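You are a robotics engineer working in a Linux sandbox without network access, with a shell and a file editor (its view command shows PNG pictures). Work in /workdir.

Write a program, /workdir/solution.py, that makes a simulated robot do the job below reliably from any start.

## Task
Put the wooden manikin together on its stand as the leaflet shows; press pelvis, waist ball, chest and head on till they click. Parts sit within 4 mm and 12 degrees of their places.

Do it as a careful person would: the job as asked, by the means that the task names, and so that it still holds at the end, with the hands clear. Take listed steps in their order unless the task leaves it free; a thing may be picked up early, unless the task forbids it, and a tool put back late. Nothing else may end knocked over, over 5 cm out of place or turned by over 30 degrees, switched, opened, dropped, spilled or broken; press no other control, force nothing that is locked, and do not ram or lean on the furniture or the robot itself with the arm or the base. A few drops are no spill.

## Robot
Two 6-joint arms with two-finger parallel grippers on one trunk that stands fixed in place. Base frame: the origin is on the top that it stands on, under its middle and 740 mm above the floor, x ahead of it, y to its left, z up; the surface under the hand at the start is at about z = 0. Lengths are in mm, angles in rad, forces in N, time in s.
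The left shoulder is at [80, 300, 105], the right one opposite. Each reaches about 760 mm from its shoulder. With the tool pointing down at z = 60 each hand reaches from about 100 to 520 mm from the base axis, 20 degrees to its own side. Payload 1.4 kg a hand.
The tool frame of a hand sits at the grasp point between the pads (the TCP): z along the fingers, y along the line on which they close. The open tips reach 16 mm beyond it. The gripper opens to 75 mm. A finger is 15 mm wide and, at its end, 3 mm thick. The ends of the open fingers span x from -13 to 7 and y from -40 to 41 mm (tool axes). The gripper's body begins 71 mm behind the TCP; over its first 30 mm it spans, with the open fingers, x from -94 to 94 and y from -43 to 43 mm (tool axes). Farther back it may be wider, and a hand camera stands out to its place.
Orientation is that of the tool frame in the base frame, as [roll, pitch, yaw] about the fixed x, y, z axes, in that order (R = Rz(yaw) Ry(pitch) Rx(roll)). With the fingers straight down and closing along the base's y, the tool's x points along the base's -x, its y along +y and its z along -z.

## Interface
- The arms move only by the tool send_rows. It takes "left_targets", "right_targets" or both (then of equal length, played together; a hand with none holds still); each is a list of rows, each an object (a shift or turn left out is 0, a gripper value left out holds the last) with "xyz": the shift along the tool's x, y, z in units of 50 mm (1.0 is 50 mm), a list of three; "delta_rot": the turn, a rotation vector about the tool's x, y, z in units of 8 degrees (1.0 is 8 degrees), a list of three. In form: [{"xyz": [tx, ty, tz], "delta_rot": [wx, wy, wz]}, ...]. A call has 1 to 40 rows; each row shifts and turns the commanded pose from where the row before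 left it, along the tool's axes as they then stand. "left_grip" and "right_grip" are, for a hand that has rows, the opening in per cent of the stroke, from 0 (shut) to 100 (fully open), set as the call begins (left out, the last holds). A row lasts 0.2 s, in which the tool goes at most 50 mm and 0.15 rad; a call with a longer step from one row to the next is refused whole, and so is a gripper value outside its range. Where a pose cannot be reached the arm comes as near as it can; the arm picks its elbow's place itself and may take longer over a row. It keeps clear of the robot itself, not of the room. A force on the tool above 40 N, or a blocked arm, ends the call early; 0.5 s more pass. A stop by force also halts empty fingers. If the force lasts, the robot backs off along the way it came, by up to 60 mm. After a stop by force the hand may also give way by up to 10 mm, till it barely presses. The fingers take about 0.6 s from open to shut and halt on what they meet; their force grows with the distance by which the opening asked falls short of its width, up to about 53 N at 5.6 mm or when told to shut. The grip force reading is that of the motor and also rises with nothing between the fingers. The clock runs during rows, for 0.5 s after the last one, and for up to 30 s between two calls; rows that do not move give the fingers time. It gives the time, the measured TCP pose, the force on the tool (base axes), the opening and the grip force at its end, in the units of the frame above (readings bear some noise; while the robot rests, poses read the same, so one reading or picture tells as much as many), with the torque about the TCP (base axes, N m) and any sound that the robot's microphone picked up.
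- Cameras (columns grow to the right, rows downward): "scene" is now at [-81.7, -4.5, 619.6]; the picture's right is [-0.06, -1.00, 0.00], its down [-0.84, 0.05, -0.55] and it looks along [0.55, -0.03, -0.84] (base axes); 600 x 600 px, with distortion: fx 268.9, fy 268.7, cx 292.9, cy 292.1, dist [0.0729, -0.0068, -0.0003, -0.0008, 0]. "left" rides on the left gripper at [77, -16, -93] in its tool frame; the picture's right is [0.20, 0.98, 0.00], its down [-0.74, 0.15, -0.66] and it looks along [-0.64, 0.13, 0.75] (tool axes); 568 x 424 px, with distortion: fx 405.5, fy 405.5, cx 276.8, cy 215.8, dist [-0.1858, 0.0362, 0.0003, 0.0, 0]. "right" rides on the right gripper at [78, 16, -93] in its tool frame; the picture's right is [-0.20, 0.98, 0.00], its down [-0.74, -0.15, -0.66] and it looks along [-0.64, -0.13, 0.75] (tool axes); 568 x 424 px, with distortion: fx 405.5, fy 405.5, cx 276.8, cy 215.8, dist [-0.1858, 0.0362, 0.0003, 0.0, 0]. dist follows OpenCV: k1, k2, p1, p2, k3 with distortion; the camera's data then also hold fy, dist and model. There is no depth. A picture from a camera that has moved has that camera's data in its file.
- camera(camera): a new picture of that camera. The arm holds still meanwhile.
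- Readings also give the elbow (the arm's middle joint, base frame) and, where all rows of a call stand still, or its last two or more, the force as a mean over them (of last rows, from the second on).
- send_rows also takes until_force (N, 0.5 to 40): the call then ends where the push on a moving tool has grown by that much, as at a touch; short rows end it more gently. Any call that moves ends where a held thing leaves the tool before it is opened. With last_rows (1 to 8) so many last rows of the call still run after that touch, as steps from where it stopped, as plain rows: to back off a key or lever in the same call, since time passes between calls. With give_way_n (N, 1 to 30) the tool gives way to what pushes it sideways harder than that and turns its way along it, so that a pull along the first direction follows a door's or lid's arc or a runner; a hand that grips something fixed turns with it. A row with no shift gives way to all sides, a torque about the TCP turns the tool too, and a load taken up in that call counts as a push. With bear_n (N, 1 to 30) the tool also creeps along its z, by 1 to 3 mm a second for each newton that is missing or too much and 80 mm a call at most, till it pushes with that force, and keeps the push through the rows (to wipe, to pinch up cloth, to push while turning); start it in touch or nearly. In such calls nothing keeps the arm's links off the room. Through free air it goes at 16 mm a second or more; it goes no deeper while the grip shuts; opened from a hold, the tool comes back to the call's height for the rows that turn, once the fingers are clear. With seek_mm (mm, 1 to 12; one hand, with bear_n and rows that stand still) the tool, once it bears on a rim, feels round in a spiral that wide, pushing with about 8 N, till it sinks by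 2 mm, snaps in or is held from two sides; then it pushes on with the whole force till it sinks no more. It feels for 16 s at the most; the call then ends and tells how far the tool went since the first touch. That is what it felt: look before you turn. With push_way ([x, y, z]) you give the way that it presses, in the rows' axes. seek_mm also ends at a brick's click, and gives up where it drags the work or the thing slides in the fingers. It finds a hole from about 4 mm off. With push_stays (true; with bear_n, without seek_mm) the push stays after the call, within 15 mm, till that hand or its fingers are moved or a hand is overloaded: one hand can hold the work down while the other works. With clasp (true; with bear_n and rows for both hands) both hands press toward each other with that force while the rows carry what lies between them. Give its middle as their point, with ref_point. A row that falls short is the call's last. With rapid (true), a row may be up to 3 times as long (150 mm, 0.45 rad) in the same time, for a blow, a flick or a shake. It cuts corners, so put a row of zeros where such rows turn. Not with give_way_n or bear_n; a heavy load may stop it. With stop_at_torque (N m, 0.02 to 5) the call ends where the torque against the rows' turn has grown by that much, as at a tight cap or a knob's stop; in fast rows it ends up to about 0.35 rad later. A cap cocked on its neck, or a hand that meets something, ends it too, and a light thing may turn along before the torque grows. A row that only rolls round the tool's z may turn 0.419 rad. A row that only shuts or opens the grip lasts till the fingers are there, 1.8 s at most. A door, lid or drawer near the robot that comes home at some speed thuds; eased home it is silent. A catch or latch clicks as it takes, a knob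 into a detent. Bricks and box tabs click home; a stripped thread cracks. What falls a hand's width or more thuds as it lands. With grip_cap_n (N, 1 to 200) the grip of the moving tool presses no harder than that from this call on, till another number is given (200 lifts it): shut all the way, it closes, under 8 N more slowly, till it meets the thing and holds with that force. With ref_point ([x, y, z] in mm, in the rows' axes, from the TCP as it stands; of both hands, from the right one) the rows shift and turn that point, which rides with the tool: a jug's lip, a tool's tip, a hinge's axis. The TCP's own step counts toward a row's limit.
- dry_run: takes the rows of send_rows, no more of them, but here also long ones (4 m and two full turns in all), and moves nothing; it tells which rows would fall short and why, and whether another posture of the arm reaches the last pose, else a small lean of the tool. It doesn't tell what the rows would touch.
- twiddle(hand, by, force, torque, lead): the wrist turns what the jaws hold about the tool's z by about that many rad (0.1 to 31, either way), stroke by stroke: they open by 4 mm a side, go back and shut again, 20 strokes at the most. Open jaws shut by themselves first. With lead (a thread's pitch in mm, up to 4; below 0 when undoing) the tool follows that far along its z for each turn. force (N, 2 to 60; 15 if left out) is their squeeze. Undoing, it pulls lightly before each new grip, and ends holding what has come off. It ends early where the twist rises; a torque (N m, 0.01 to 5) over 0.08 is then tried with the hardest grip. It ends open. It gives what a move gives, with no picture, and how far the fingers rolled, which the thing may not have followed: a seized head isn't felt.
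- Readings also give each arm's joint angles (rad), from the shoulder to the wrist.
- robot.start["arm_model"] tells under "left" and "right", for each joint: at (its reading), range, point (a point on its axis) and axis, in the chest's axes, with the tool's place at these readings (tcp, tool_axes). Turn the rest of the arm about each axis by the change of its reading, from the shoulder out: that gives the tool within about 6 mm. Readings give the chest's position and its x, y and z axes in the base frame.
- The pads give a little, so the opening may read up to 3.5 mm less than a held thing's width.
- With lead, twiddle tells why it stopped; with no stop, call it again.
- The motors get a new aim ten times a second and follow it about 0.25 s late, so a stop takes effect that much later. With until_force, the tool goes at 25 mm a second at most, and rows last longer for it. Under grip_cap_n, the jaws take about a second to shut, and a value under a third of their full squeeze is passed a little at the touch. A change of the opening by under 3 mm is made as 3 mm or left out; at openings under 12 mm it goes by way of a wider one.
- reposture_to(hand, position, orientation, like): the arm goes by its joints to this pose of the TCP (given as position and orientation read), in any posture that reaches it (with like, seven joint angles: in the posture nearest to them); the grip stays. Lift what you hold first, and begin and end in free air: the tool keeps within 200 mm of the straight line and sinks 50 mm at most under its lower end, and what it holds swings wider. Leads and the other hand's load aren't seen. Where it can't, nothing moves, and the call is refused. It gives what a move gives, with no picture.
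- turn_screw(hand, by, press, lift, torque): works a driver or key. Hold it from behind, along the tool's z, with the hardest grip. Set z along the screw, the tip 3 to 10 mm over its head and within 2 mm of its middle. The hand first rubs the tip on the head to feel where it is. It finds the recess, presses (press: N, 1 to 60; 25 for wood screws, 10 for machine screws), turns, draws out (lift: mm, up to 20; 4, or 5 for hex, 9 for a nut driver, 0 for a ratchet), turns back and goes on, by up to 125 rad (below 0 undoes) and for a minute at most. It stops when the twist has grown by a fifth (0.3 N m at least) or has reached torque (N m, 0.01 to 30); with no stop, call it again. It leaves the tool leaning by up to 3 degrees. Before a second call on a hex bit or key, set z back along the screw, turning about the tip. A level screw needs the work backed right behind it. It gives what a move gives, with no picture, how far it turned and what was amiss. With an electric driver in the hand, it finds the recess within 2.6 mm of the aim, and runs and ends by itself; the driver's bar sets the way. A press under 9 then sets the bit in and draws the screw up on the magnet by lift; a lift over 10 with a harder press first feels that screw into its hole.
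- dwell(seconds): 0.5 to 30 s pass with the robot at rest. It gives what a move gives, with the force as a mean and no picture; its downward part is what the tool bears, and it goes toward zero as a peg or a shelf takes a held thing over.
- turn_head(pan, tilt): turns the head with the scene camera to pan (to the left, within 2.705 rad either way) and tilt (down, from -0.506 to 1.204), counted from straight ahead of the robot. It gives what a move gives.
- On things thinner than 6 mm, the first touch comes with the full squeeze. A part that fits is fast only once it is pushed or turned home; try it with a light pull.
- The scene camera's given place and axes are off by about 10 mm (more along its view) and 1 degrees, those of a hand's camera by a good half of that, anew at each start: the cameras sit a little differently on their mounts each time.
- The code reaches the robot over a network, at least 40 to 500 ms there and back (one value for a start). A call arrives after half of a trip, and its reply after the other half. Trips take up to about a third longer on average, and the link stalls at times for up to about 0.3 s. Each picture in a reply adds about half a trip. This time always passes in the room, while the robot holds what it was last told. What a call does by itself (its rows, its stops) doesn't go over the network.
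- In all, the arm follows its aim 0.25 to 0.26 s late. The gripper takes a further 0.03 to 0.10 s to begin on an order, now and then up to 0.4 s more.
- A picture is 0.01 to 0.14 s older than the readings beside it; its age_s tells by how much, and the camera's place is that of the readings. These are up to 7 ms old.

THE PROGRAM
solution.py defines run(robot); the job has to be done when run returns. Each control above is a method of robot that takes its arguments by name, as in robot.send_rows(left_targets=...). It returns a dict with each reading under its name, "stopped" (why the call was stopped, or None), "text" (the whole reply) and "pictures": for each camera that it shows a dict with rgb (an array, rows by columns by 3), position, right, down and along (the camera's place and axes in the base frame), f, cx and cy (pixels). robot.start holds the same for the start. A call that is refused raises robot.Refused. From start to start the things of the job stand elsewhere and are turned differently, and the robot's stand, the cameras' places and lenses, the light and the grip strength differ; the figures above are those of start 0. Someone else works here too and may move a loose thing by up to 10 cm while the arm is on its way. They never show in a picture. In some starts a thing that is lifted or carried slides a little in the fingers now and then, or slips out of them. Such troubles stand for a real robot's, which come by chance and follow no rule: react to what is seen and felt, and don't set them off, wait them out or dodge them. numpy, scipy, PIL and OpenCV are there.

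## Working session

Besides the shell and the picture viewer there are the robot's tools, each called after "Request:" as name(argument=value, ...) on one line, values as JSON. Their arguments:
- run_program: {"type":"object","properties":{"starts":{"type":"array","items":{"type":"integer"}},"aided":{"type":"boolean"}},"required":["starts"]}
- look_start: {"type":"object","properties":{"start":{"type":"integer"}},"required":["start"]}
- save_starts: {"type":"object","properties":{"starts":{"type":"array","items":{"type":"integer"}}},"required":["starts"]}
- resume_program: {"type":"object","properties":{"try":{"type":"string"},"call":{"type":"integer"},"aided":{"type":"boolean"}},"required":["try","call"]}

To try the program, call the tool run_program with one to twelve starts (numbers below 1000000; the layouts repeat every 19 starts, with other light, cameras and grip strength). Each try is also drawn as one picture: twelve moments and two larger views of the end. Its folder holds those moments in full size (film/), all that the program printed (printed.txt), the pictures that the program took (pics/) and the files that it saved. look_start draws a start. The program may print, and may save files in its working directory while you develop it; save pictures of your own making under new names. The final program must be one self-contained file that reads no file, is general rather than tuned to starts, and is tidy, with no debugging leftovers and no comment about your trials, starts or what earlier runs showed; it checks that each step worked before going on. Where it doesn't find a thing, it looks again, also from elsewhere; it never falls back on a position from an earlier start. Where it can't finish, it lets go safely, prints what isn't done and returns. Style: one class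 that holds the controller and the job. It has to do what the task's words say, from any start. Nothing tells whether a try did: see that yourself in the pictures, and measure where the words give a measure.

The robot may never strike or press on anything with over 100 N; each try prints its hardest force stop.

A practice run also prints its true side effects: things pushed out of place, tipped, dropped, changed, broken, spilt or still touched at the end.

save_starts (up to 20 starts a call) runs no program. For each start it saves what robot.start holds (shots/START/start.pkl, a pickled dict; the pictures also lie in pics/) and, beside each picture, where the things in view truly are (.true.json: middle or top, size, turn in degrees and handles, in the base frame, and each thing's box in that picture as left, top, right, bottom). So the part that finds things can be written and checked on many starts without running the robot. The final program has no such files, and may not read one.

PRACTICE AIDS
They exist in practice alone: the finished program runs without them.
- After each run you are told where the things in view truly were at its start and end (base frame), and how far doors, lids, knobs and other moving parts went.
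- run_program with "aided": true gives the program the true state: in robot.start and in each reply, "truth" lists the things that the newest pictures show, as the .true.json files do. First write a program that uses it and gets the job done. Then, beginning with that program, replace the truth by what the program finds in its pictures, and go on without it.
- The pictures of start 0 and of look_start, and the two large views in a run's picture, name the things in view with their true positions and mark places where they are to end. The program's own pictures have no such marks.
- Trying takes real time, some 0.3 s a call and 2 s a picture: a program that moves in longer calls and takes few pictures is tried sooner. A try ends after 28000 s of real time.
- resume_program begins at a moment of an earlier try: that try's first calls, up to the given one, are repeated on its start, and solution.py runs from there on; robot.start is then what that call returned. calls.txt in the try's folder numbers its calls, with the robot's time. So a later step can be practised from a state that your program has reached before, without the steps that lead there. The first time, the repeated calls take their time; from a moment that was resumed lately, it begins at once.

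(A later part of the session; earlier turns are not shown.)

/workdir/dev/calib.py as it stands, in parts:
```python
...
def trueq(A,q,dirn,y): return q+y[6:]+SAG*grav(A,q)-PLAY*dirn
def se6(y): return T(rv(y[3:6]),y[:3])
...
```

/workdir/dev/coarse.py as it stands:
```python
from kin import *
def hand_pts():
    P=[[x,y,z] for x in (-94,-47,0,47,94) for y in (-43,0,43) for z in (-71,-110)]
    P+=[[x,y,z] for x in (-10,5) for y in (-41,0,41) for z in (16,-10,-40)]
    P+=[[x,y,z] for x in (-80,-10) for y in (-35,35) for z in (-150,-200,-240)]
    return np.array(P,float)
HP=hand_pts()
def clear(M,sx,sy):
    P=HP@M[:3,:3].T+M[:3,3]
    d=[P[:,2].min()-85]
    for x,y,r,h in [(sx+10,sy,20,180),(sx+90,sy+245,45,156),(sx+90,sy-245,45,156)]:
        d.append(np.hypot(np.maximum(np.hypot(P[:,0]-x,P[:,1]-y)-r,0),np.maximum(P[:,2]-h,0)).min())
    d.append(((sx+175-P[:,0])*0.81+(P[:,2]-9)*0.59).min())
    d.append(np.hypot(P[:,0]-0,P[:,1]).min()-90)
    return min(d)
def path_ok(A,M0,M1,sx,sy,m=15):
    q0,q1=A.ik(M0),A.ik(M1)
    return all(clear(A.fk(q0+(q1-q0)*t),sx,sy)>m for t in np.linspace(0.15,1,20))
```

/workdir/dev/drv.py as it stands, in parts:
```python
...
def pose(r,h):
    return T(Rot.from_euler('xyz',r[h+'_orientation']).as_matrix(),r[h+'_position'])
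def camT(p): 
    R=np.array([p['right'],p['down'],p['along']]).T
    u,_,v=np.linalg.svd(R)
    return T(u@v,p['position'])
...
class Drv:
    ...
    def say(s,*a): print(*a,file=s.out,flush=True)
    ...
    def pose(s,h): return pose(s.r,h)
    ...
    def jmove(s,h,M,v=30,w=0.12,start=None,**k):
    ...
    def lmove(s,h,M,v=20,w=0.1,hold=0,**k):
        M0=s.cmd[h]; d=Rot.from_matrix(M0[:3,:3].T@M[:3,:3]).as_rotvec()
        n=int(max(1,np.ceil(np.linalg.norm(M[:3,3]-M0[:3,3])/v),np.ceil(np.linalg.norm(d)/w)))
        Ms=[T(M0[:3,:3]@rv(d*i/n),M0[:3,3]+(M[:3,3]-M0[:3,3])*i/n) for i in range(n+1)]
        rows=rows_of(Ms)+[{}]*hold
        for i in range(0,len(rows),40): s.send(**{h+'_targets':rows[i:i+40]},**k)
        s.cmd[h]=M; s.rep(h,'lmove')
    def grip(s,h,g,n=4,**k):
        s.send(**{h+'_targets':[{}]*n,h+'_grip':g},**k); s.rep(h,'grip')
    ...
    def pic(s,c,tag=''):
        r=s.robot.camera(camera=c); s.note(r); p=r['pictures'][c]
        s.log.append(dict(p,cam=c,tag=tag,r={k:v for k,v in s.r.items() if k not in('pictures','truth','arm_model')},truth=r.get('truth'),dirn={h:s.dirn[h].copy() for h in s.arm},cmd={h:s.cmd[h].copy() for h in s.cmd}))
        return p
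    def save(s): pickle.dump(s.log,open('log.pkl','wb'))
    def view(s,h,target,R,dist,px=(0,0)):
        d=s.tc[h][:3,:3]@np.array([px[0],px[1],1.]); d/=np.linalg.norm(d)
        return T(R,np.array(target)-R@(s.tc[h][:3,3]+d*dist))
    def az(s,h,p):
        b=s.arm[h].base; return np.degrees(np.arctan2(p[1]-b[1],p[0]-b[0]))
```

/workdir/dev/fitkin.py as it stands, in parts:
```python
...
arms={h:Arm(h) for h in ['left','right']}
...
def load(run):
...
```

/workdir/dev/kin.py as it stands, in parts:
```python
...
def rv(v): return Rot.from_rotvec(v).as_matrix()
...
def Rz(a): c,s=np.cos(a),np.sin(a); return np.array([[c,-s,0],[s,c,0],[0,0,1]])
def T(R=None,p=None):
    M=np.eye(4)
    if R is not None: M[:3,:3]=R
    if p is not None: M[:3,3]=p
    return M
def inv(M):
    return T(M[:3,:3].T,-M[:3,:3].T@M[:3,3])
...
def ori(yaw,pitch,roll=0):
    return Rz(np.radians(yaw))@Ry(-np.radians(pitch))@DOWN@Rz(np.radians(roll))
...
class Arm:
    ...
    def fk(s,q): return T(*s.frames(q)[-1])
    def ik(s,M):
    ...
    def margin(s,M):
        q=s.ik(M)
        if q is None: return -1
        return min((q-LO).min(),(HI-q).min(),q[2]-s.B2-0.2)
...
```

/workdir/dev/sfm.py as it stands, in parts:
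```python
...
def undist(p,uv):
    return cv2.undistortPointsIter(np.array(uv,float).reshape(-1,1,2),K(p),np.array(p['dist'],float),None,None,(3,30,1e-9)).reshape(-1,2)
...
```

View /workdir/tmp/a.png

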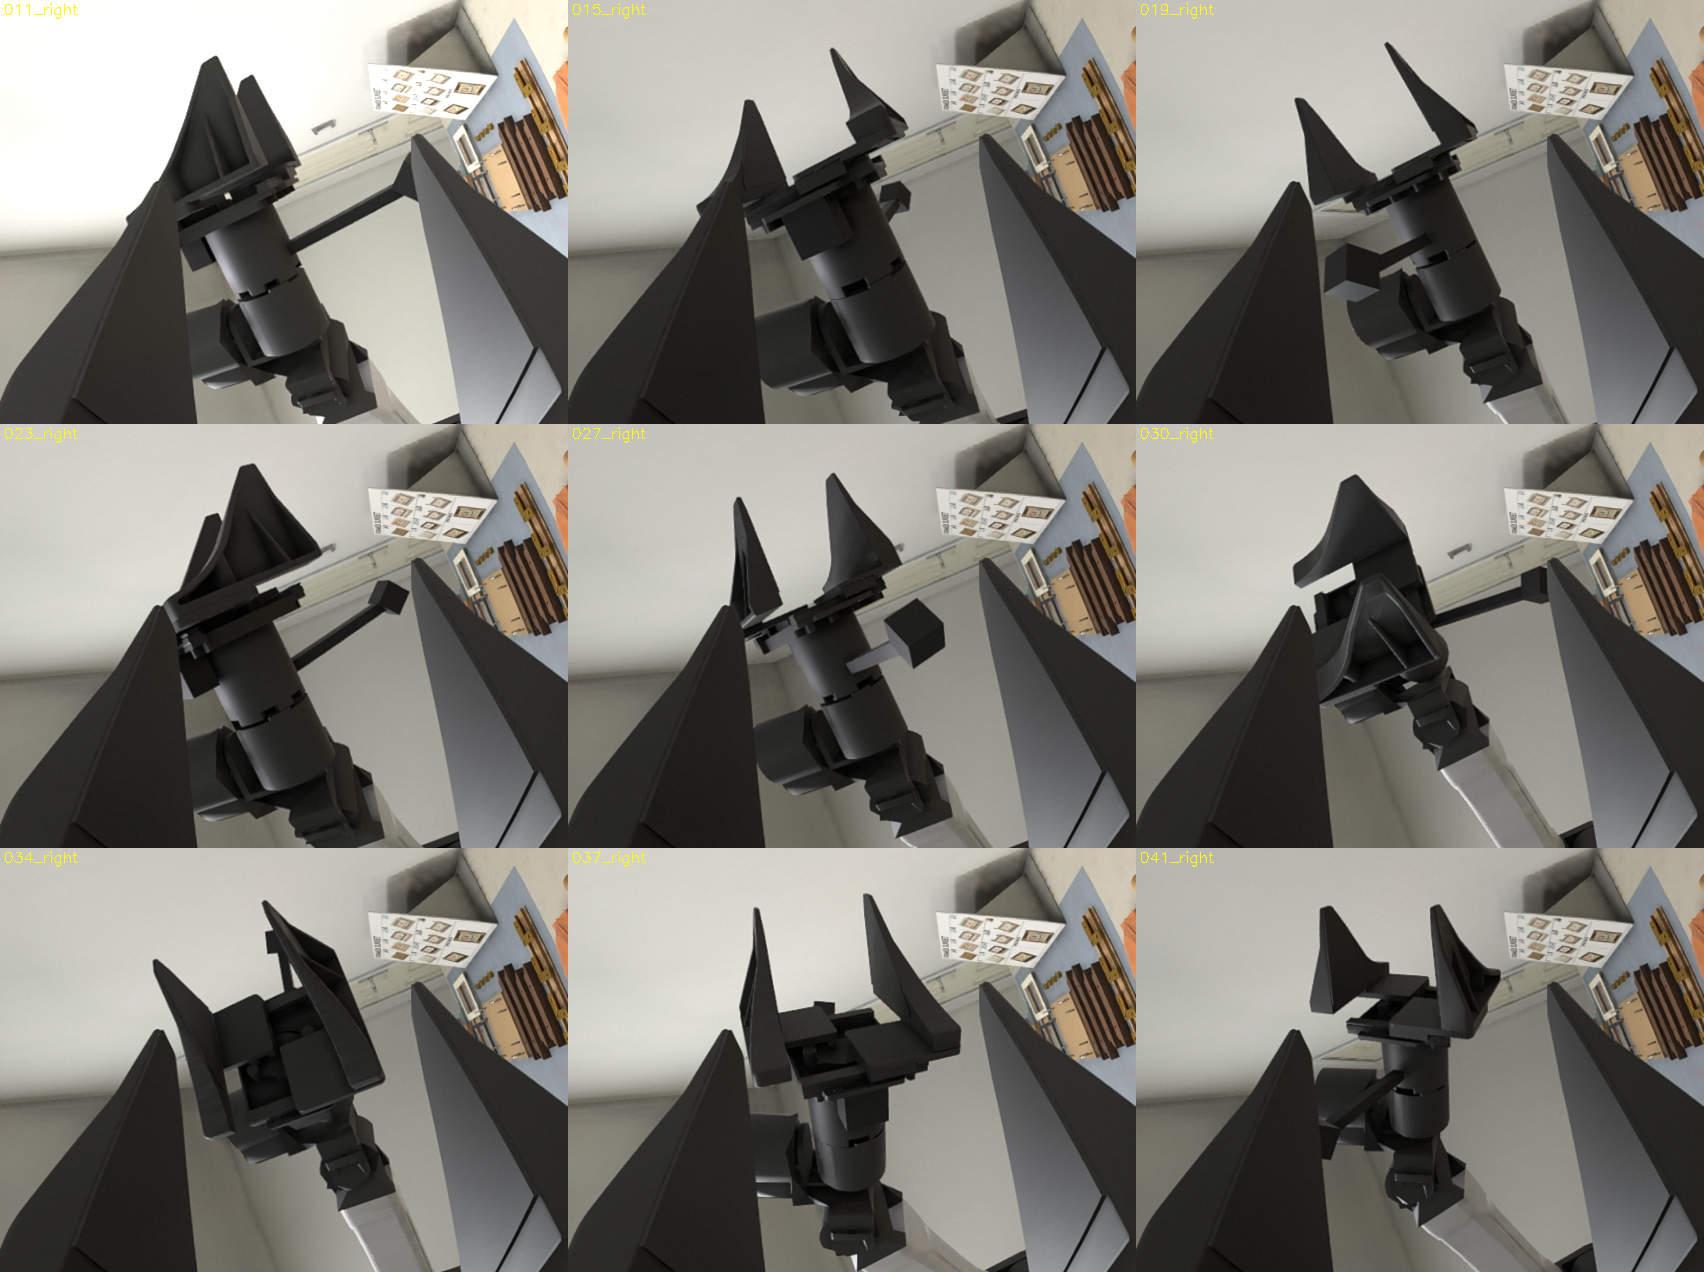

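```bash
cd /workdir/dev; cat > meas.py <<'EOF'
from calib import *
def loadcal(run): 
    c=pickle.load(open(f'/workdir/runs/{run}/cal.pkl','rb')); return c
def tool_true(cal,h,M,dirn):
    y=cal['th'][int(h=='right')]; return arms[h].fk(trueq(arms[h],arms[h].ik(M),dirn,y))
def cam_true(cal,p):
    h=p['cam']; return tool_true(cal,h,camT(p)@inv(cal['tc'][h]),p['dirn'][h])@cal['tc'][h]@se6(cal['th'][int(h=='right')])
def project(p,C,X):
    P=(X-C[:3,3])@C[:3,:3]; z=np.maximum(P[...,2],1); x=P[...,0]/z;y=P[...,1]/z; r=np.minimum(x*x+y*y,3); k=p['dist']
    s=1+r*(k[0]+r*k[1])
    return np.stack([p['f']*(x*s+2*k[2]*x*y+k[3]*(r+2*x*x))+p['cx'],p['fy']*(y*s+k[2]*(r+2*y*y)+2*k[3]*x*y)+p['cy']],-1)
def grid(im,ur,vr,sc,step=10):
    for u in range(int(np.ceil(ur[0]/step))*step,int(ur[1])+1,step):
        x=int((u-ur[0])*sc); o=im.copy(); cv2.line(o,(x,0),(x,im.shape[0]),(0,255,255),1); im[:]=cv2.addWeighted(o,.3,im,.7,0); cv2.putText(im,str(u),(x-8,10),0,0.33,(0,0,255),1)
    for v in range(int(np.ceil(vr[0]/step))*step,int(vr[1])+1,step):
        y=int((vr[1]-v)*sc); o=im.copy(); cv2.line(o,(0,y),(im.shape[1],y),(0,255,255),1); im[:]=cv2.addWeighted(o,.3,im,.7,0); cv2.putText(im,str(v),(0,y+4),0,0.33,(0,0,255),1)
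    return im
def ortho(p,C,o,eu,ev,ur,vr,sc,gam=1,step=10):
    u,v=np.meshgrid(np.arange(ur[0],ur[1],1/sc),np.arange(vr[1],vr[0],-1/sc))
    uv=project(p,C,np.array(o)+u[...,None]*np.array(eu)+v[...,None]*np.array(ev)).astype(np.float32)
    im=cv2.remap(p['rgb'][...,::-1].copy(),uv[...,0],uv[...,1],cv2.INTER_CUBIC)
    im=(255*(im/255)**gam).astype(np.uint8)
    return grid(im,ur,vr,sc,step)
EOF
cat > carve.py <<'EOF'
from meas import *
cal=loadcal('005_start0')
L=pickle.load(open('../runs/008_start0/log.pkl','rb'))
xs=np.arange(-130,110,1.5);ys=np.arange(-85,85,1.5);zs=np.arange(-190,30,1.5)
X=np.stack(np.meshgrid(xs,ys,zs,indexing='ij'),-1).astype(np.float32); V=np.ones(X.shape[:3],bool)
Cs=[]
for p in L:
    C=inv(tool_true(cal,'left',pose(p['r'],'left'),p['dirn']['left']))@cam_true(cal,p); Cs.append(C)
    uv=project(p,C,X[V]).round().astype(int); g=p['rgb'].mean(2)
    ok=(uv[:,0]>=0)&(uv[:,0]<568)&(uv[:,1]>=0)&(uv[:,1]<424); k=np.ones(len(uv),bool); k[ok]=cv2.erode(g,np.ones((2,2)))[uv[ok,1],uv[ok,0]]<112
    V[V]=k
def show(m,ur,vr): 
    im=cv2.resize(np.repeat((255-np.clip(m*3+60*(m>0),0,255)).astype(np.uint8).T[::-1,:,None],3,2),None,fx=4.5,fy=4.5,interpolation=cv2.INTER_NEAREST); return grid(im,ur,vr,3)
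a=show(V.sum(1),(-130,110),(-190,30)); b=show(V.sum(0),(-85,85),(-190,30))
c=ortho(L[0],Cs[0],[0,37.5*np.sign(Cs[0][1,3]),0],[1,0,0],[0,0,1],(-110,40),(-100,30),5,0.6)
e=ortho(L[2],Cs[2],[0,0,0],[0,1,0],[0,0,1],(-75,75),(-100,30),5,0.6)
print(Cs[0][:3,3],Cs[2][:3,3])
cv2.imwrite('../tmp/a.png',np.hstack([a,b])); cv2.imwrite('../tmp/b.png',np.hstack([c,e]))
EOF
python3 carve.py
```

```text
[  66.34 -287.82  -80.32] [276.94  78.55 -86.77]
```

View /workdir/tmp/a.png

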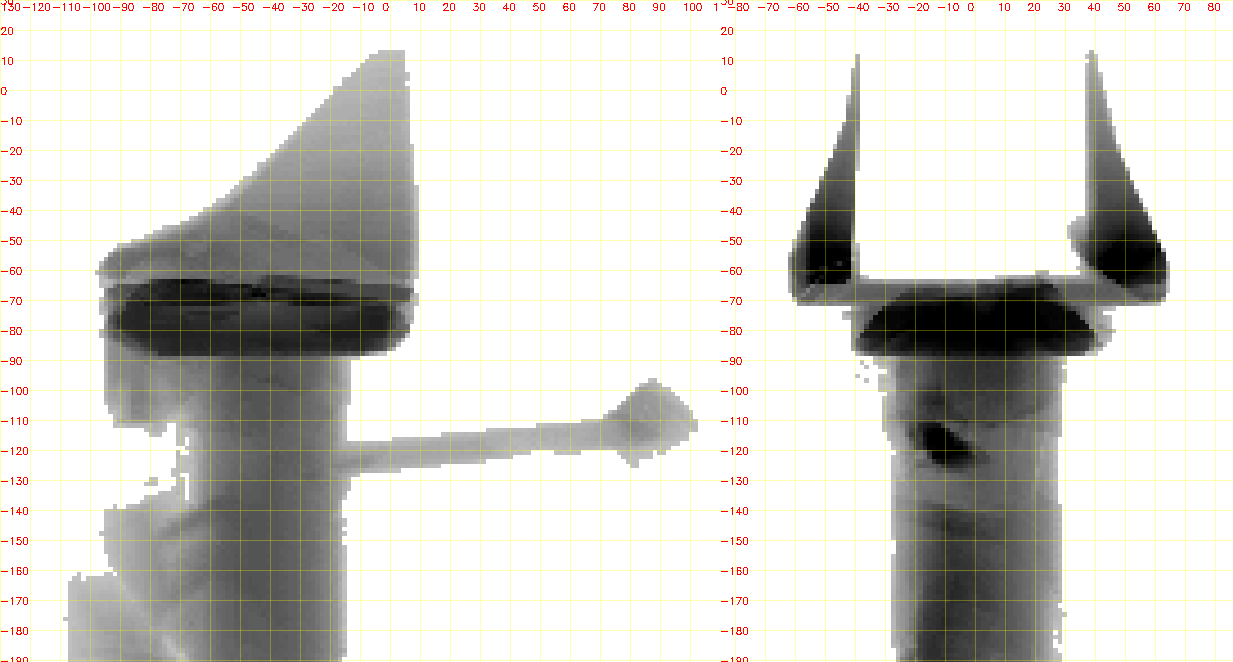

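View /workdir/tmp/b.png

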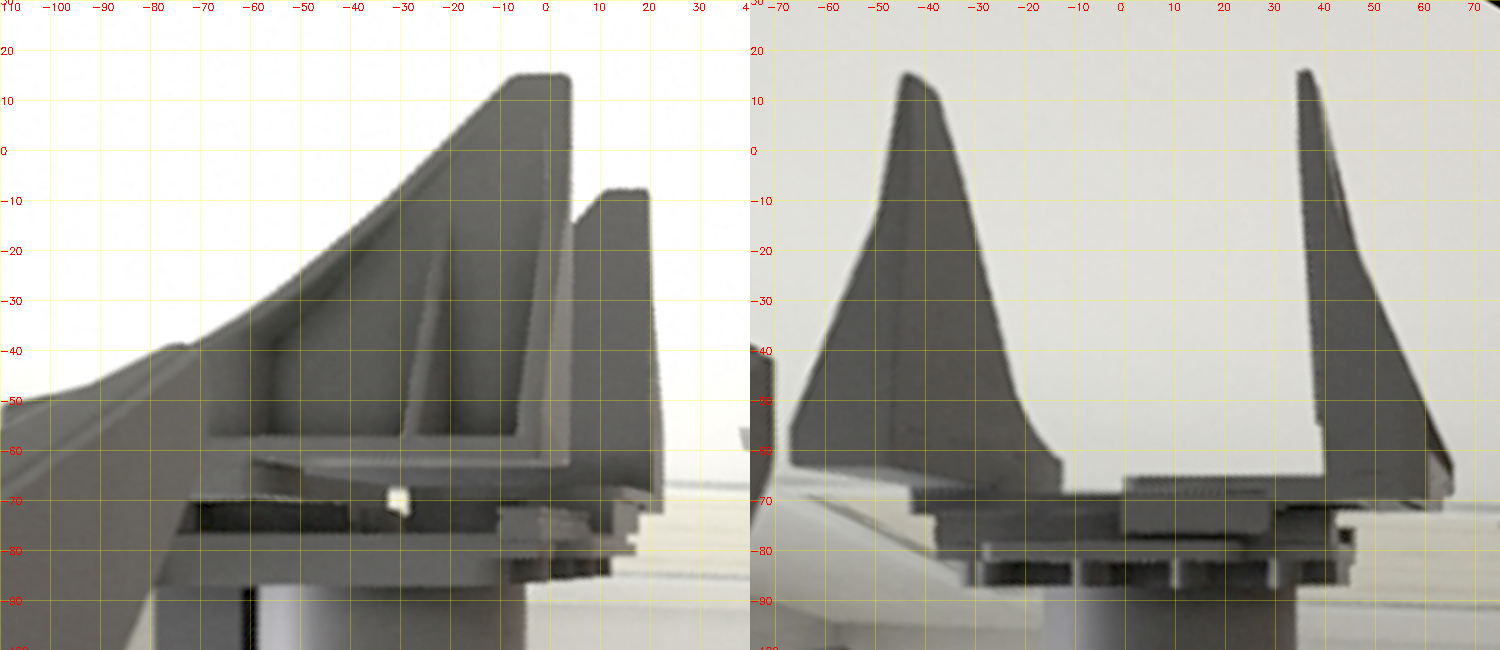

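```bash
cd /workdir/dev; cat > tip.py <<'EOF'
from meas import *
cal=loadcal('005_start0')
L=pickle.load(open('../runs/007_start0/log.pkl','rb'))
for p in L:
    h=p['cam']; gap=p['r'][h+'_finger_gap']
    if gap>1: continue
    g=p['rgb'].mean(2); m=g<(np.median(g)+45)/2; ys,xs=np.nonzero(m[100:300,200:360]); top=ys.min()
    k=ys<top+5; uv=[xs[k].mean()+200,top+100-0.5]
    def ray(ang):
        C=T(p=[-44,0,0])@T(Rz(ang))@T(p=[44,0,0])@cal['tc'][h]@se6(cal['th'][int(h=='right')])
        d=C[:3,:3]@np.r_[undist(p,uv)[0],1]; return C[:3,3]+d*(16-C[2,3])/d[2],C
    a=ray(0)[0]; ang=-np.arctan2(a[1],a[0]+44); print(h,uv,a,np.degrees(ang),ray(ang)[0])
    y=cal['th'][int(h=='right')]; E=inv(cal['tc'][h])@ray(ang)[1]
    y[:3]=E[:3,3]; y[3:6]=Rot.from_matrix(E[:3,:3]).as_rotvec(); y[11]+=ang*arms[h].sg
print(cal['th']*np.r_[1,1,1,[57.3]*9])
pickle.dump(cal,open('../runs/005_start0/cal.pkl','wb'))
EOF
python3 tip.py
cat > cdrv.py <<'EOF'
from meas import *
from coarse import clear
class CDrv(Drv):
    def __init__(s,robot,run):
        super().__init__(robot); s.cal=loadcal(run)
        s.tc={h:s.cal['tc'][h]@se6(s.cal['th'][int(h=='right')]) for h in s.arm}
    def true(s,h): return tool_true(s.cal,h,s.pose(h),s.dirn[h])
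    def rd(s,h,M):
        A=s.arm[h]; q=A.ik(M); return A.fk(q-(trueq(A,q,0,s.cal['th'][int(h=='right')])-q))
    def J(s,h,M,**k): s.jmove(h,s.rd(h,M),**k)
    def L(s,h,M,**k): s.lmove(h,s.rd(h,M),**k)
    def shift(s,h,v,**k): s.lmove(h,T(p=v)@s.cmd[h],**k)
    def settle(s,h,M,tol=0.4,n=6):
        for i in range(n):
            e=M[:3,3]-s.true(h)[:3,3]
            if np.linalg.norm(e)<tol: break
            s.shift(h,e*0.8)
        s.say('settled',i,M[:3,3]-s.true(h)[:3,3])
    def find_view(s,h,c,dist,want,ok=lambda M:True,px=(0,-0.2)):
        best=None; rng=np.random.default_rng(0); want=np.array(want,float); want/=np.linalg.norm(want)
        for k in range(2500):
            M=s.view(h,c,ori(s.az(h,c)+rng.uniform(-50,50),rng.uniform(-10,110),rng.uniform(-100,100)),dist,px)
            if s.arm[h].margin(M)<0.1 or not ok(M): continue
            v=c-(M@s.tc[h])[:3,3]; sc=v@want/np.linalg.norm(v)-0.02*np.abs(s.arm[h].ik(M)[3:]-[0,1.57,0]).sum()
            if best is None or sc>best[0]: best=(sc,M)
        return best[1]
def grasp(p,yaw,pitch,roll=0,at=(-3,0,6)):
    R=ori(yaw,pitch,roll); return T(R,np.array(p,float)-R@at)
EOF
cat > ../solution.py <<'EOF'
import sys; sys.path.insert(0,'/workdir/dev')
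from cdrv import *
def run(robot):
    d=CDrv(robot,'005_start0')
    home={'left':T(ori(-20,45),[250,220,270]),'right':T(ori(20,45),[250,-220,270])}
    for h in home:
        d.lmove(h,T(p=[-30,0,25])@d.cmd[h]); d.J(h,home[h])
    jobs=[('foot','left',[227,225,17],-23-90+90+90,0,60),('shin','left',[215,95,52],-50,0,60),('thigh','left',[231,35,55],-55,0,60),
          ('ball','right',[307,-177,22],25,0,70),('pelvis','right',[148,-69,19],77,0,90),('chest','right',[440,-23,27],83,0,100),('head','right',[194,-289,16],-28,0,80)]
    for name,h,p,yaw,pit,op in jobs:
        o='left' if h=='right' else 'right'; sg=d.arm[h].sg
        if name=='foot': yaw=67
        G=grasp(p,yaw,pit); d.say(name,d.arm[h].margin(G))
        if name=='chest':
            d.J(h,T(ori(40,30),[400,-100,230]));d.J(h,grasp([445,-35,190],yaw,20)); G=grasp(p,yaw,10)
        up=T(p=[0,0,55])@G
        d.J(h,up,**{h+'_grip':op}); d.L(h,G); d.settle(h,G,0.8,3); d.pic(h,name+' before')
        d.grip(h,0,n=8,grip_cap_n=30); d.pic(h,name+' held'); d.L(h,up)
        if name=='chest': d.J(h,grasp([445,-35,190],yaw,20));d.J(h,T(ori(40,30),[400,-100,230]))
        d.J(h,home[h])
        c=np.array([330,20*sg,360.])
        V=d.find_view(o,c,175,[0.3,sg,0.2]); 
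        first=True
        for y2,p2,r2 in [(-75,90,0),(-75,90,90),(-50,90,-90),(-15,90,0),(-15,90,90),(-15,90,-90)]:
            S=grasp(c,y2*sg,p2,r2*sg)
            if d.arm[h].margin(S)<0.05: d.say('skip'); continue
            d.J(h,S); d.L(h,S)
            if first: d.J(o,V); d.L(o,V); first=False
            d.pic(o,name)
        d.pic(h,name+' own')
        d.J(o,home[o]); d.J(h,home[h])
        if name=='chest':
            d.J(h,T(ori(40,30),[400,-100,230]));d.J(h,grasp([445,-35,190],yaw,20))
        d.J(h,up); d.L(h,T(p=[0,0,1])@G); d.grip(h,op); d.L(h,up)
        if name=='chest': d.J(h,grasp([445,-35,190],yaw,20));d.J(h,T(ori(40,30),[400,-100,230]))
        d.J(h,home[h],**{h+'_grip':100})
        d.save()
EOF
cat > fake.py <<'EOF'
import pickle,os,sys,copy
from drv import *
class Fake:
    def __init__(s,n):
        s.start=pickle.load(open(f'/workdir/shots/{n}/start.pkl','rb')); s.r=dict(s.start); s.M={h:pose(s.r,h) for h in ['left','right']}
    def send_rows(s,**k):
        for h in s.M:
            for r in k.get(h+'_targets',[]):
                s.M[h]=s.M[h]@T(rv(np.array(r.get('delta_rot',[0,0,0]))*np.radians(8)),np.array(r.get('xyz',[0,0,0]))*50)
                if Arm(h).margin(s.M[h])<0: print('REACH',h,s.M[h][:3,3])
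            s.r=dict(s.r); s.r[h+'_position']=list(s.M[h][:3,3]); s.r[h+'_orientation']=list(Rot.from_matrix(s.M[h][:3,:3]).as_euler('xyz'))
        return s.r
    def camera(s,camera): return s.start
    def dwell(s,**k): return s.r
if __name__=='__main__':
    sys.path.insert(0,'/workdir'); import solution; os.chdir('/workdir/tmp'); solution.run(Fake(int(sys.argv[1])))
EOF
python3 fake.py 0; grep -v "move\|settle\|grip" ../tmp/log.txt
```

```text
left [np.float64(277.94), np.float64(186.5)] [ 4.19 -0.22 16.  ] 0.2622035236234438 [ 4.19  0.   16.  ]
right [np.float64(282.8333333333333), np.float64(156.5)] [ 5.13  0.34 16.  ] -0.39441820009632195 [ 5.13 -0.   16.  ]
[[ 0.19 -5.87 -7.25  0.05  0.22  0.07  2.05  0.46 -0.69 -2.27  0.15  1.98]
 [-4.02  1.62 12.7   0.43  0.02  0.12 -1.17  0.37 -0.3   2.39  2.42  0.98]]
foot 0.5942193821390758
shin 0.48009396123318226
thigh 0.4135296898932985
ball 0.5840999098828483
pelvis 0.618208019800893
chest 0.05292317386690293Traceback (most recent call last):
  File "/workdir/dev/fake.py", line 16, in <module>
    sys.path.insert(0,'/workdir'); import solution; os.chdir('/workdir/tmp'); solution.run(Fake(int(sys.argv[1])))
                                                                              ~~~~~~~~~~~~^^^^^^^^^^^^^^^^^^^^^^^^
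  File "/workdir/solution.py", line 15, in run
    d.J(h,T(ori(40,30),[400,-100,230]));d.J(h,grasp([445,-35,190],yaw,20)); G=grasp(p,yaw,10)
                                        ~~~^^^^^^^^^^^^^^^^^^^^^^^^^^^^^^^
  File "/workdir/dev/cdrv.py", line 10, in J
    def J(s,h,M,**k): s.jmove(h,s.rd(h,M),**k)
                                ~~~~^^^^^
  File "/workdir/dev/cdrv.py", line 9, in rd
    A=s.arm[h]; q=A.ik(M); return A.fk(q-(trueq(A,q,0,s.cal['th'][int(h=='right')])-q))
                                          ~~~~~^^^^^^^^^^^^^^^^^^^^^^^^^^^^^^^^^^^^
  File "/workdir/dev/calib.py", line 5, in trueq
    def trueq(A,q,dirn,y): return q+y[6:]+SAG*grav(A,q)-PLAY*dirn
                                  ~^~~~~~
TypeError: unsupported operand type(s) for +: 'NoneType' and 'float'
```

```bash
cd /workdir; sed -i 's/T(ori(40,30),\[400,-100,230\])/T(ori(40,40),[400,-120,220])/g; s/grasp(\[445,-35,190\],yaw,20)/grasp([440,-60,140],70,15)/g' solution.py; cd dev; python3 fake.py 0; grep -v "move\|settle\|grip" ../tmp/log.txt
```

```text
foot 0.5942193821390758
shin 0.48009396123318226
thigh 0.4135296898932985
ball 0.5840999098828483
pelvis 0.618208019800893
chest 0.05292317386690293
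head 0.5412191829647006
```

Request:
run_program(starts=[0])

```text
start 0: the program ran to its end; ended at 472 s after 277 calls; force stops 0; side effects: none; picture: runs/009_start0/film.png
truly, at the start (base frame, mm): manikin foot middle [224.0, 218.0, 25.0], turned 157.0 degrees; manikin shin middle [381.0, 49.0, 44.0], turned -43.0 degrees; manikin thigh middle [231.0, 35.0, 46.0], turned -99.0 degrees; manikin foot middle [468.0, 127.0, 25.0], turned -140.0 degrees; manikin shin middle [215.0, 95.0, 44.0], turned -165.0 degrees; manikin thigh middle [221.0, -139.0, 46.0], turned 63.0 degrees; manikin arm middle [425.0, 211.0, 88.0], turned 90.0 degrees; manikin arm middle [425.0, -281.0, 88.0], turned -90.0 degrees; manikin pelvis middle [148.0, -69.0, 21.0], turned -13.0 degrees; manikin waist ball middle [307.0, -177.0, 26.0], turned -152.0 degrees; manikin chest middle [440.0, -23.0, 27.0], turned 173.0 degrees; manikin head middle [196.0, -292.0, 17.0], turned -118.0 degrees; folded orange t-shirt middle [335.0, 432.0, 31.0], turned -89.0 degrees; folded orange t-shirt middle [343.0, 437.0, 10.0], turned -91.0 degrees; blue towel middle [329.0, -541.0, 27.0], its own corners [[376.0, -579.0, 7.0], [429.0, -474.0, 9.0], [271.0, -449.0, 7.0], [244.0, -633.0, 50.0]], 24% lying open; white tray middle [370.0, -540.0, 13.0], turned -90.0 degrees
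truly, at the end (base frame, mm): manikin foot middle [215.0, 216.0, 25.0], turned 159.0 degrees; manikin shin middle [381.0, 49.0, 44.0], turned -43.0 degrees; manikin thigh middle [234.0, 40.0, 46.0], turned -99.0 degrees; manikin foot middle [468.0, 127.0, 25.0], turned -140.0 degrees; manikin shin middle [221.0, 96.0, 44.0], turned -164.0 degrees; manikin thigh middle [221.0, -139.0, 46.0], turned 63.0 degrees; manikin arm middle [425.0, 211.0, 88.0], turned 90.0 degrees; manikin arm middle [425.0, -281.0, 88.0], turned -90.0 degrees; manikin pelvis middle [155.0, -74.0, 21.0], turned -17.0 degrees; manikin waist ball middle [270.0, -185.0, 26.0], turned 40.0 degrees; manikin chest middle [442.0, -25.0, 27.0], turned 173.0 degrees; manikin head middle [121.0, -253.0, 13.0], turned -29.0 degrees; manikin stand middle [335.0, -40.0, 94.0], turned -90.0 degrees; folded orange t-shirt middle [335.0, 432.0, 31.0], turned -89.0 degrees; folded orange t-shirt middle [343.0, 437.0, 10.0], turned -91.0 degrees; manikin kit board middle [460.0, -40.0, 72.0], turned -90.0 degrees
```

```bash
cd /workdir; grep -v "^[jl]move.*  $" runs/009_start0/log.txt | cut -c1-250 | sed 's/cmd.*F \[/F [/'; cat > dev/sheet.py <<'EOF'
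import sys,pickle,cv2,numpy as np
run,cols,sc,pat=sys.argv[1],int(sys.argv[2]),float(sys.argv[3]),sys.argv[4]
box=[int(v) for v in sys.argv[5:9]] or [0,0,600,600]
import re
L=[(i,p) for i,p in enumerate(pickle.load(open(f'/workdir/runs/{run}/log.pkl','rb'))) if re.fullmatch(pat,p['tag'])]
ims=[]
for i,p in L:
    im=cv2.resize(p['rgb'][box[1]:box[3],box[0]:box[2],::-1],None,fx=sc,fy=sc,interpolation=cv2.INTER_CUBIC if sc>1 else cv2.INTER_AREA)
    cv2.putText(im,f"{i} {p['tag']}",(3,14),0,0.5,(0,0,255),1); ims.append(im)
H=max(i.shape[0] for i in ims);W=max(i.shape[1] for i in ims)
M=np.zeros(((len(ims)+cols-1)//cols*H,cols*W,3),np.uint8)
for k,i in enumerate(ims): M[k//cols*H:k//cols*H+i.shape[0],k%cols*W:k%cols*W+i.shape[1]]=i
cv2.imwrite('/workdir/tmp/a.png',M)
EOF
python3 dev/sheet.py 009_start0 6 1 'foot|shin|thigh|ball|pelvis|chest|head' 140 30 420 230
```

```text
foot 0.5942193821390758
settled 2 [ 1.07 -0.63 -0.35]
grip left t=17.2 F [-0.3, -0.9, -0.1] gap 18.5 31.7  
grip left t=71.8 F [-0.1, 0.3, 0.6] gap 45.5 0.1  
shin 0.48009396123318226
settled 2 [-0.48  0.42  0.06]
grip left t=85.1 F [-0.7, 1.2, 1.4] gap 17.2 31.4  
grip left t=136.8 F [-0.1, 1.3, 1.5] gap 45.0 0.1  
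thigh 0.4135296898932985
settled 2 [-0.33  0.74 -0.18]
grip left t=149.5 F [0.3, 0.8, 0.3] gap 23.0 31.5  
grip left t=201.3 F [0.5, -0.5, -0.2] gap 45.2 0.0  
ball 0.5840999098828483
settled 2 [0.13 0.72 0.31]
grip right t=214.8 F [-1.5, 0.1, 0.8] gap 0.0 40.7  
grip right t=265.9 F [0.2, 0.5, 0.7] gap 53.0 0.1  
pelvis 0.618208019800893
settled 2 [-0.75  0.16  0.58]
grip right t=278.3 F [-0.1, -0.4, 0.3] gap 60.5 25.9  
grip right t=329.8 F [-0.3, 0.8, 1.3] gap 67.8 0.0  
chest 0.05292317386690293
settled 2 [-0.33 -0.5  -1.4 ]
grip right t=345.4 F [0.4, 0.2, 0.0] gap 60.5 30.9  
grip right t=401.4 F [3.8, 2.5, 0.0] gap 75.0 0.0  
head 0.5412191829647006
settled 2 [-2.15 -0.1  -2.27]
grip right t=417.6 F [-0.6, 0.2, 8.5] gap 19.5 31.1  
jmove right t=421.2 F [0.0, -0.4, 0.7] gap 0.0 40.7 stopped in row 4 (right hand): the held thing left the tool; the commanded pose is now the measured one ['stopped i
jmove right t=465.5 F [-0.2, 1.0, 0.4] gap 0.0 40.7  ["right hand out of reach, approached as far as the arm can: row 8 (row 8: the arm would meet the robot's body; short
lmove right t=466.3 F [-0.1, 0.3, 0.7] gap 0.0 40.7  ["right hand out of reach, approached as far as the arm can: row 1 (row 1: the arm would meet the robot's body; short
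grip right t=468.1 F [1.0, -1.0, 0.7] gap 60.2 0.1  
```

View /workdir/tmp/a.png

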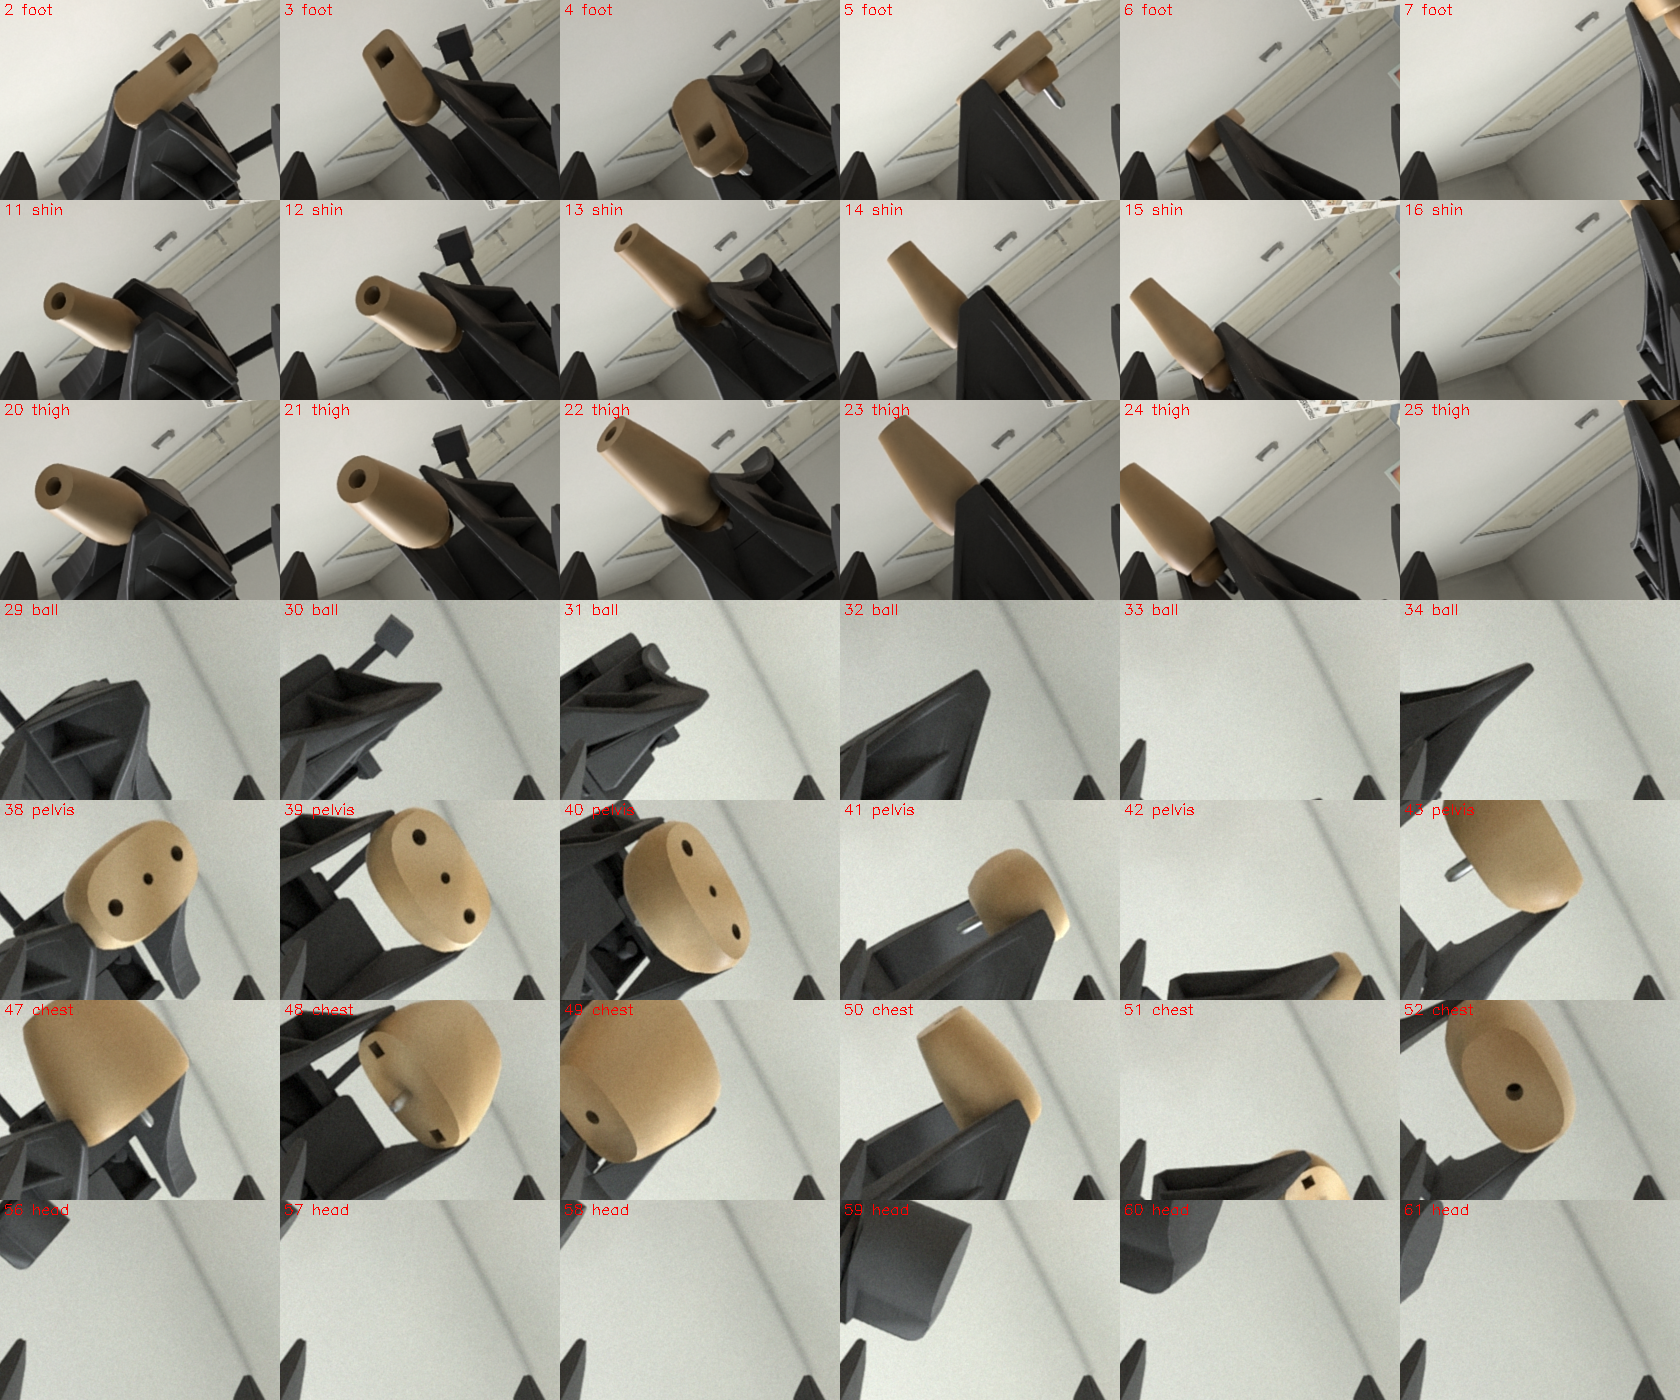

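```bash
cd /workdir; python3 dev/sheet.py 009_start0 6 1 '.* (before|held|own)' 140 60 420 290
```

```text
(no output)
```

View /workdir/tmp/a.png

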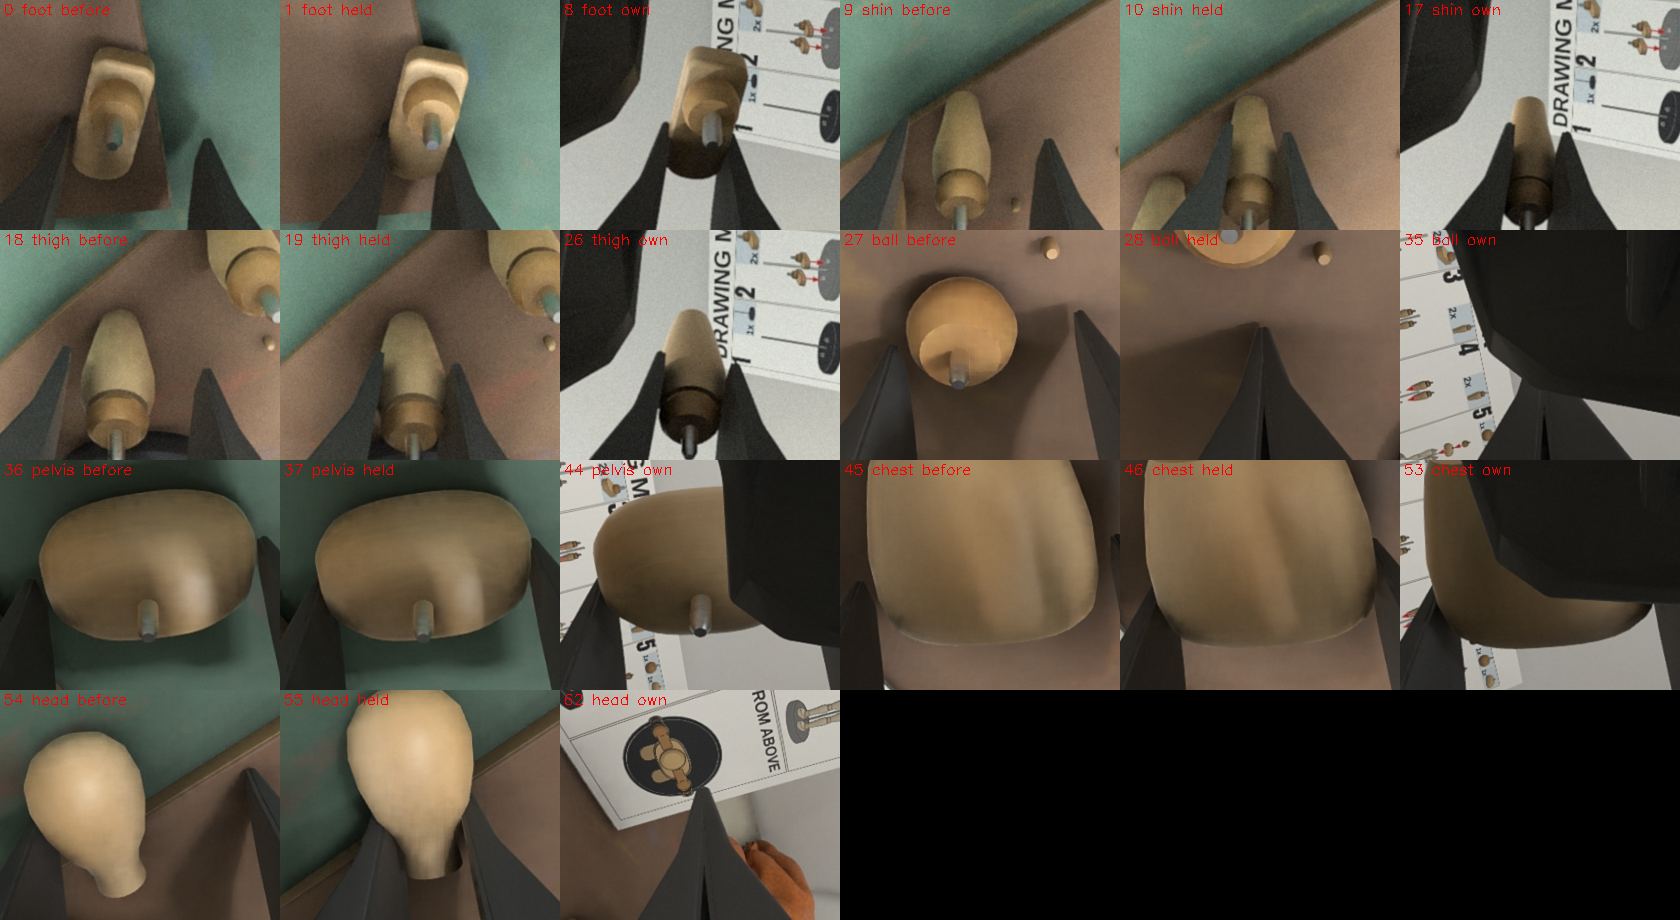

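```bash
cd /workdir/dev; cat > chk.py <<'EOF'
from meas import *
run=sys.argv[1]
cal=loadcal(run)
L=[p for p in pickle.load(open(f'../runs/{run}/log.pkl','rb')) if p['cam']!='scene']
import json
tr=[t for t in json.load(open(f"../shots/{run.split('start')[1]}/pics/000_scene.true.json"))['things'] if 'manikin' in t['name']]
ims=[]
for t in tr:
    c=np.array(t['centre']); 
    if t['name'][8:] in('arm','stand'): continue
    acc=[]
    for z in [t['foot_top_z'][1] if t['tilt']==0 else c[2]]:
        for p,C in zip(L,cal['C']):
            uv=project(p,C,c); P=(c-C[:3,3])@C[:3,:3]
            if P[2]>50 and 20<uv[0]<540 and 10<uv[1]<170 and abs(P[0]/P[2])<0.8:
                u,v=np.meshgrid(np.arange(-30,30,.25),np.arange(30,-30,-.25))
                m=project(p,C,np.stack([c[0]+u,c[1]+v,z+0*u],-1)).astype(np.float32)
                acc.append(cv2.remap(p['rgb'][...,::-1].copy(),m[...,0],m[...,1],cv2.INTER_LINEAR))
    if acc:
        im=grid(np.median(acc,0).astype(np.uint8),(-30,30),(-30,30),4); cv2.putText(im,f"{t['name'][8:]} {c} {len(acc)}",(20,230),0,.45,(255,255,255)); ims.append(im)
ims+=[0*ims[0]]*(10-len(ims))
cv2.imwrite('../tmp/a.png',np.vstack([np.hstack(ims[:5]),np.hstack(ims[5:10])]))
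EOF
python3 chk.py 005_start0
```

```text
(no output)
```

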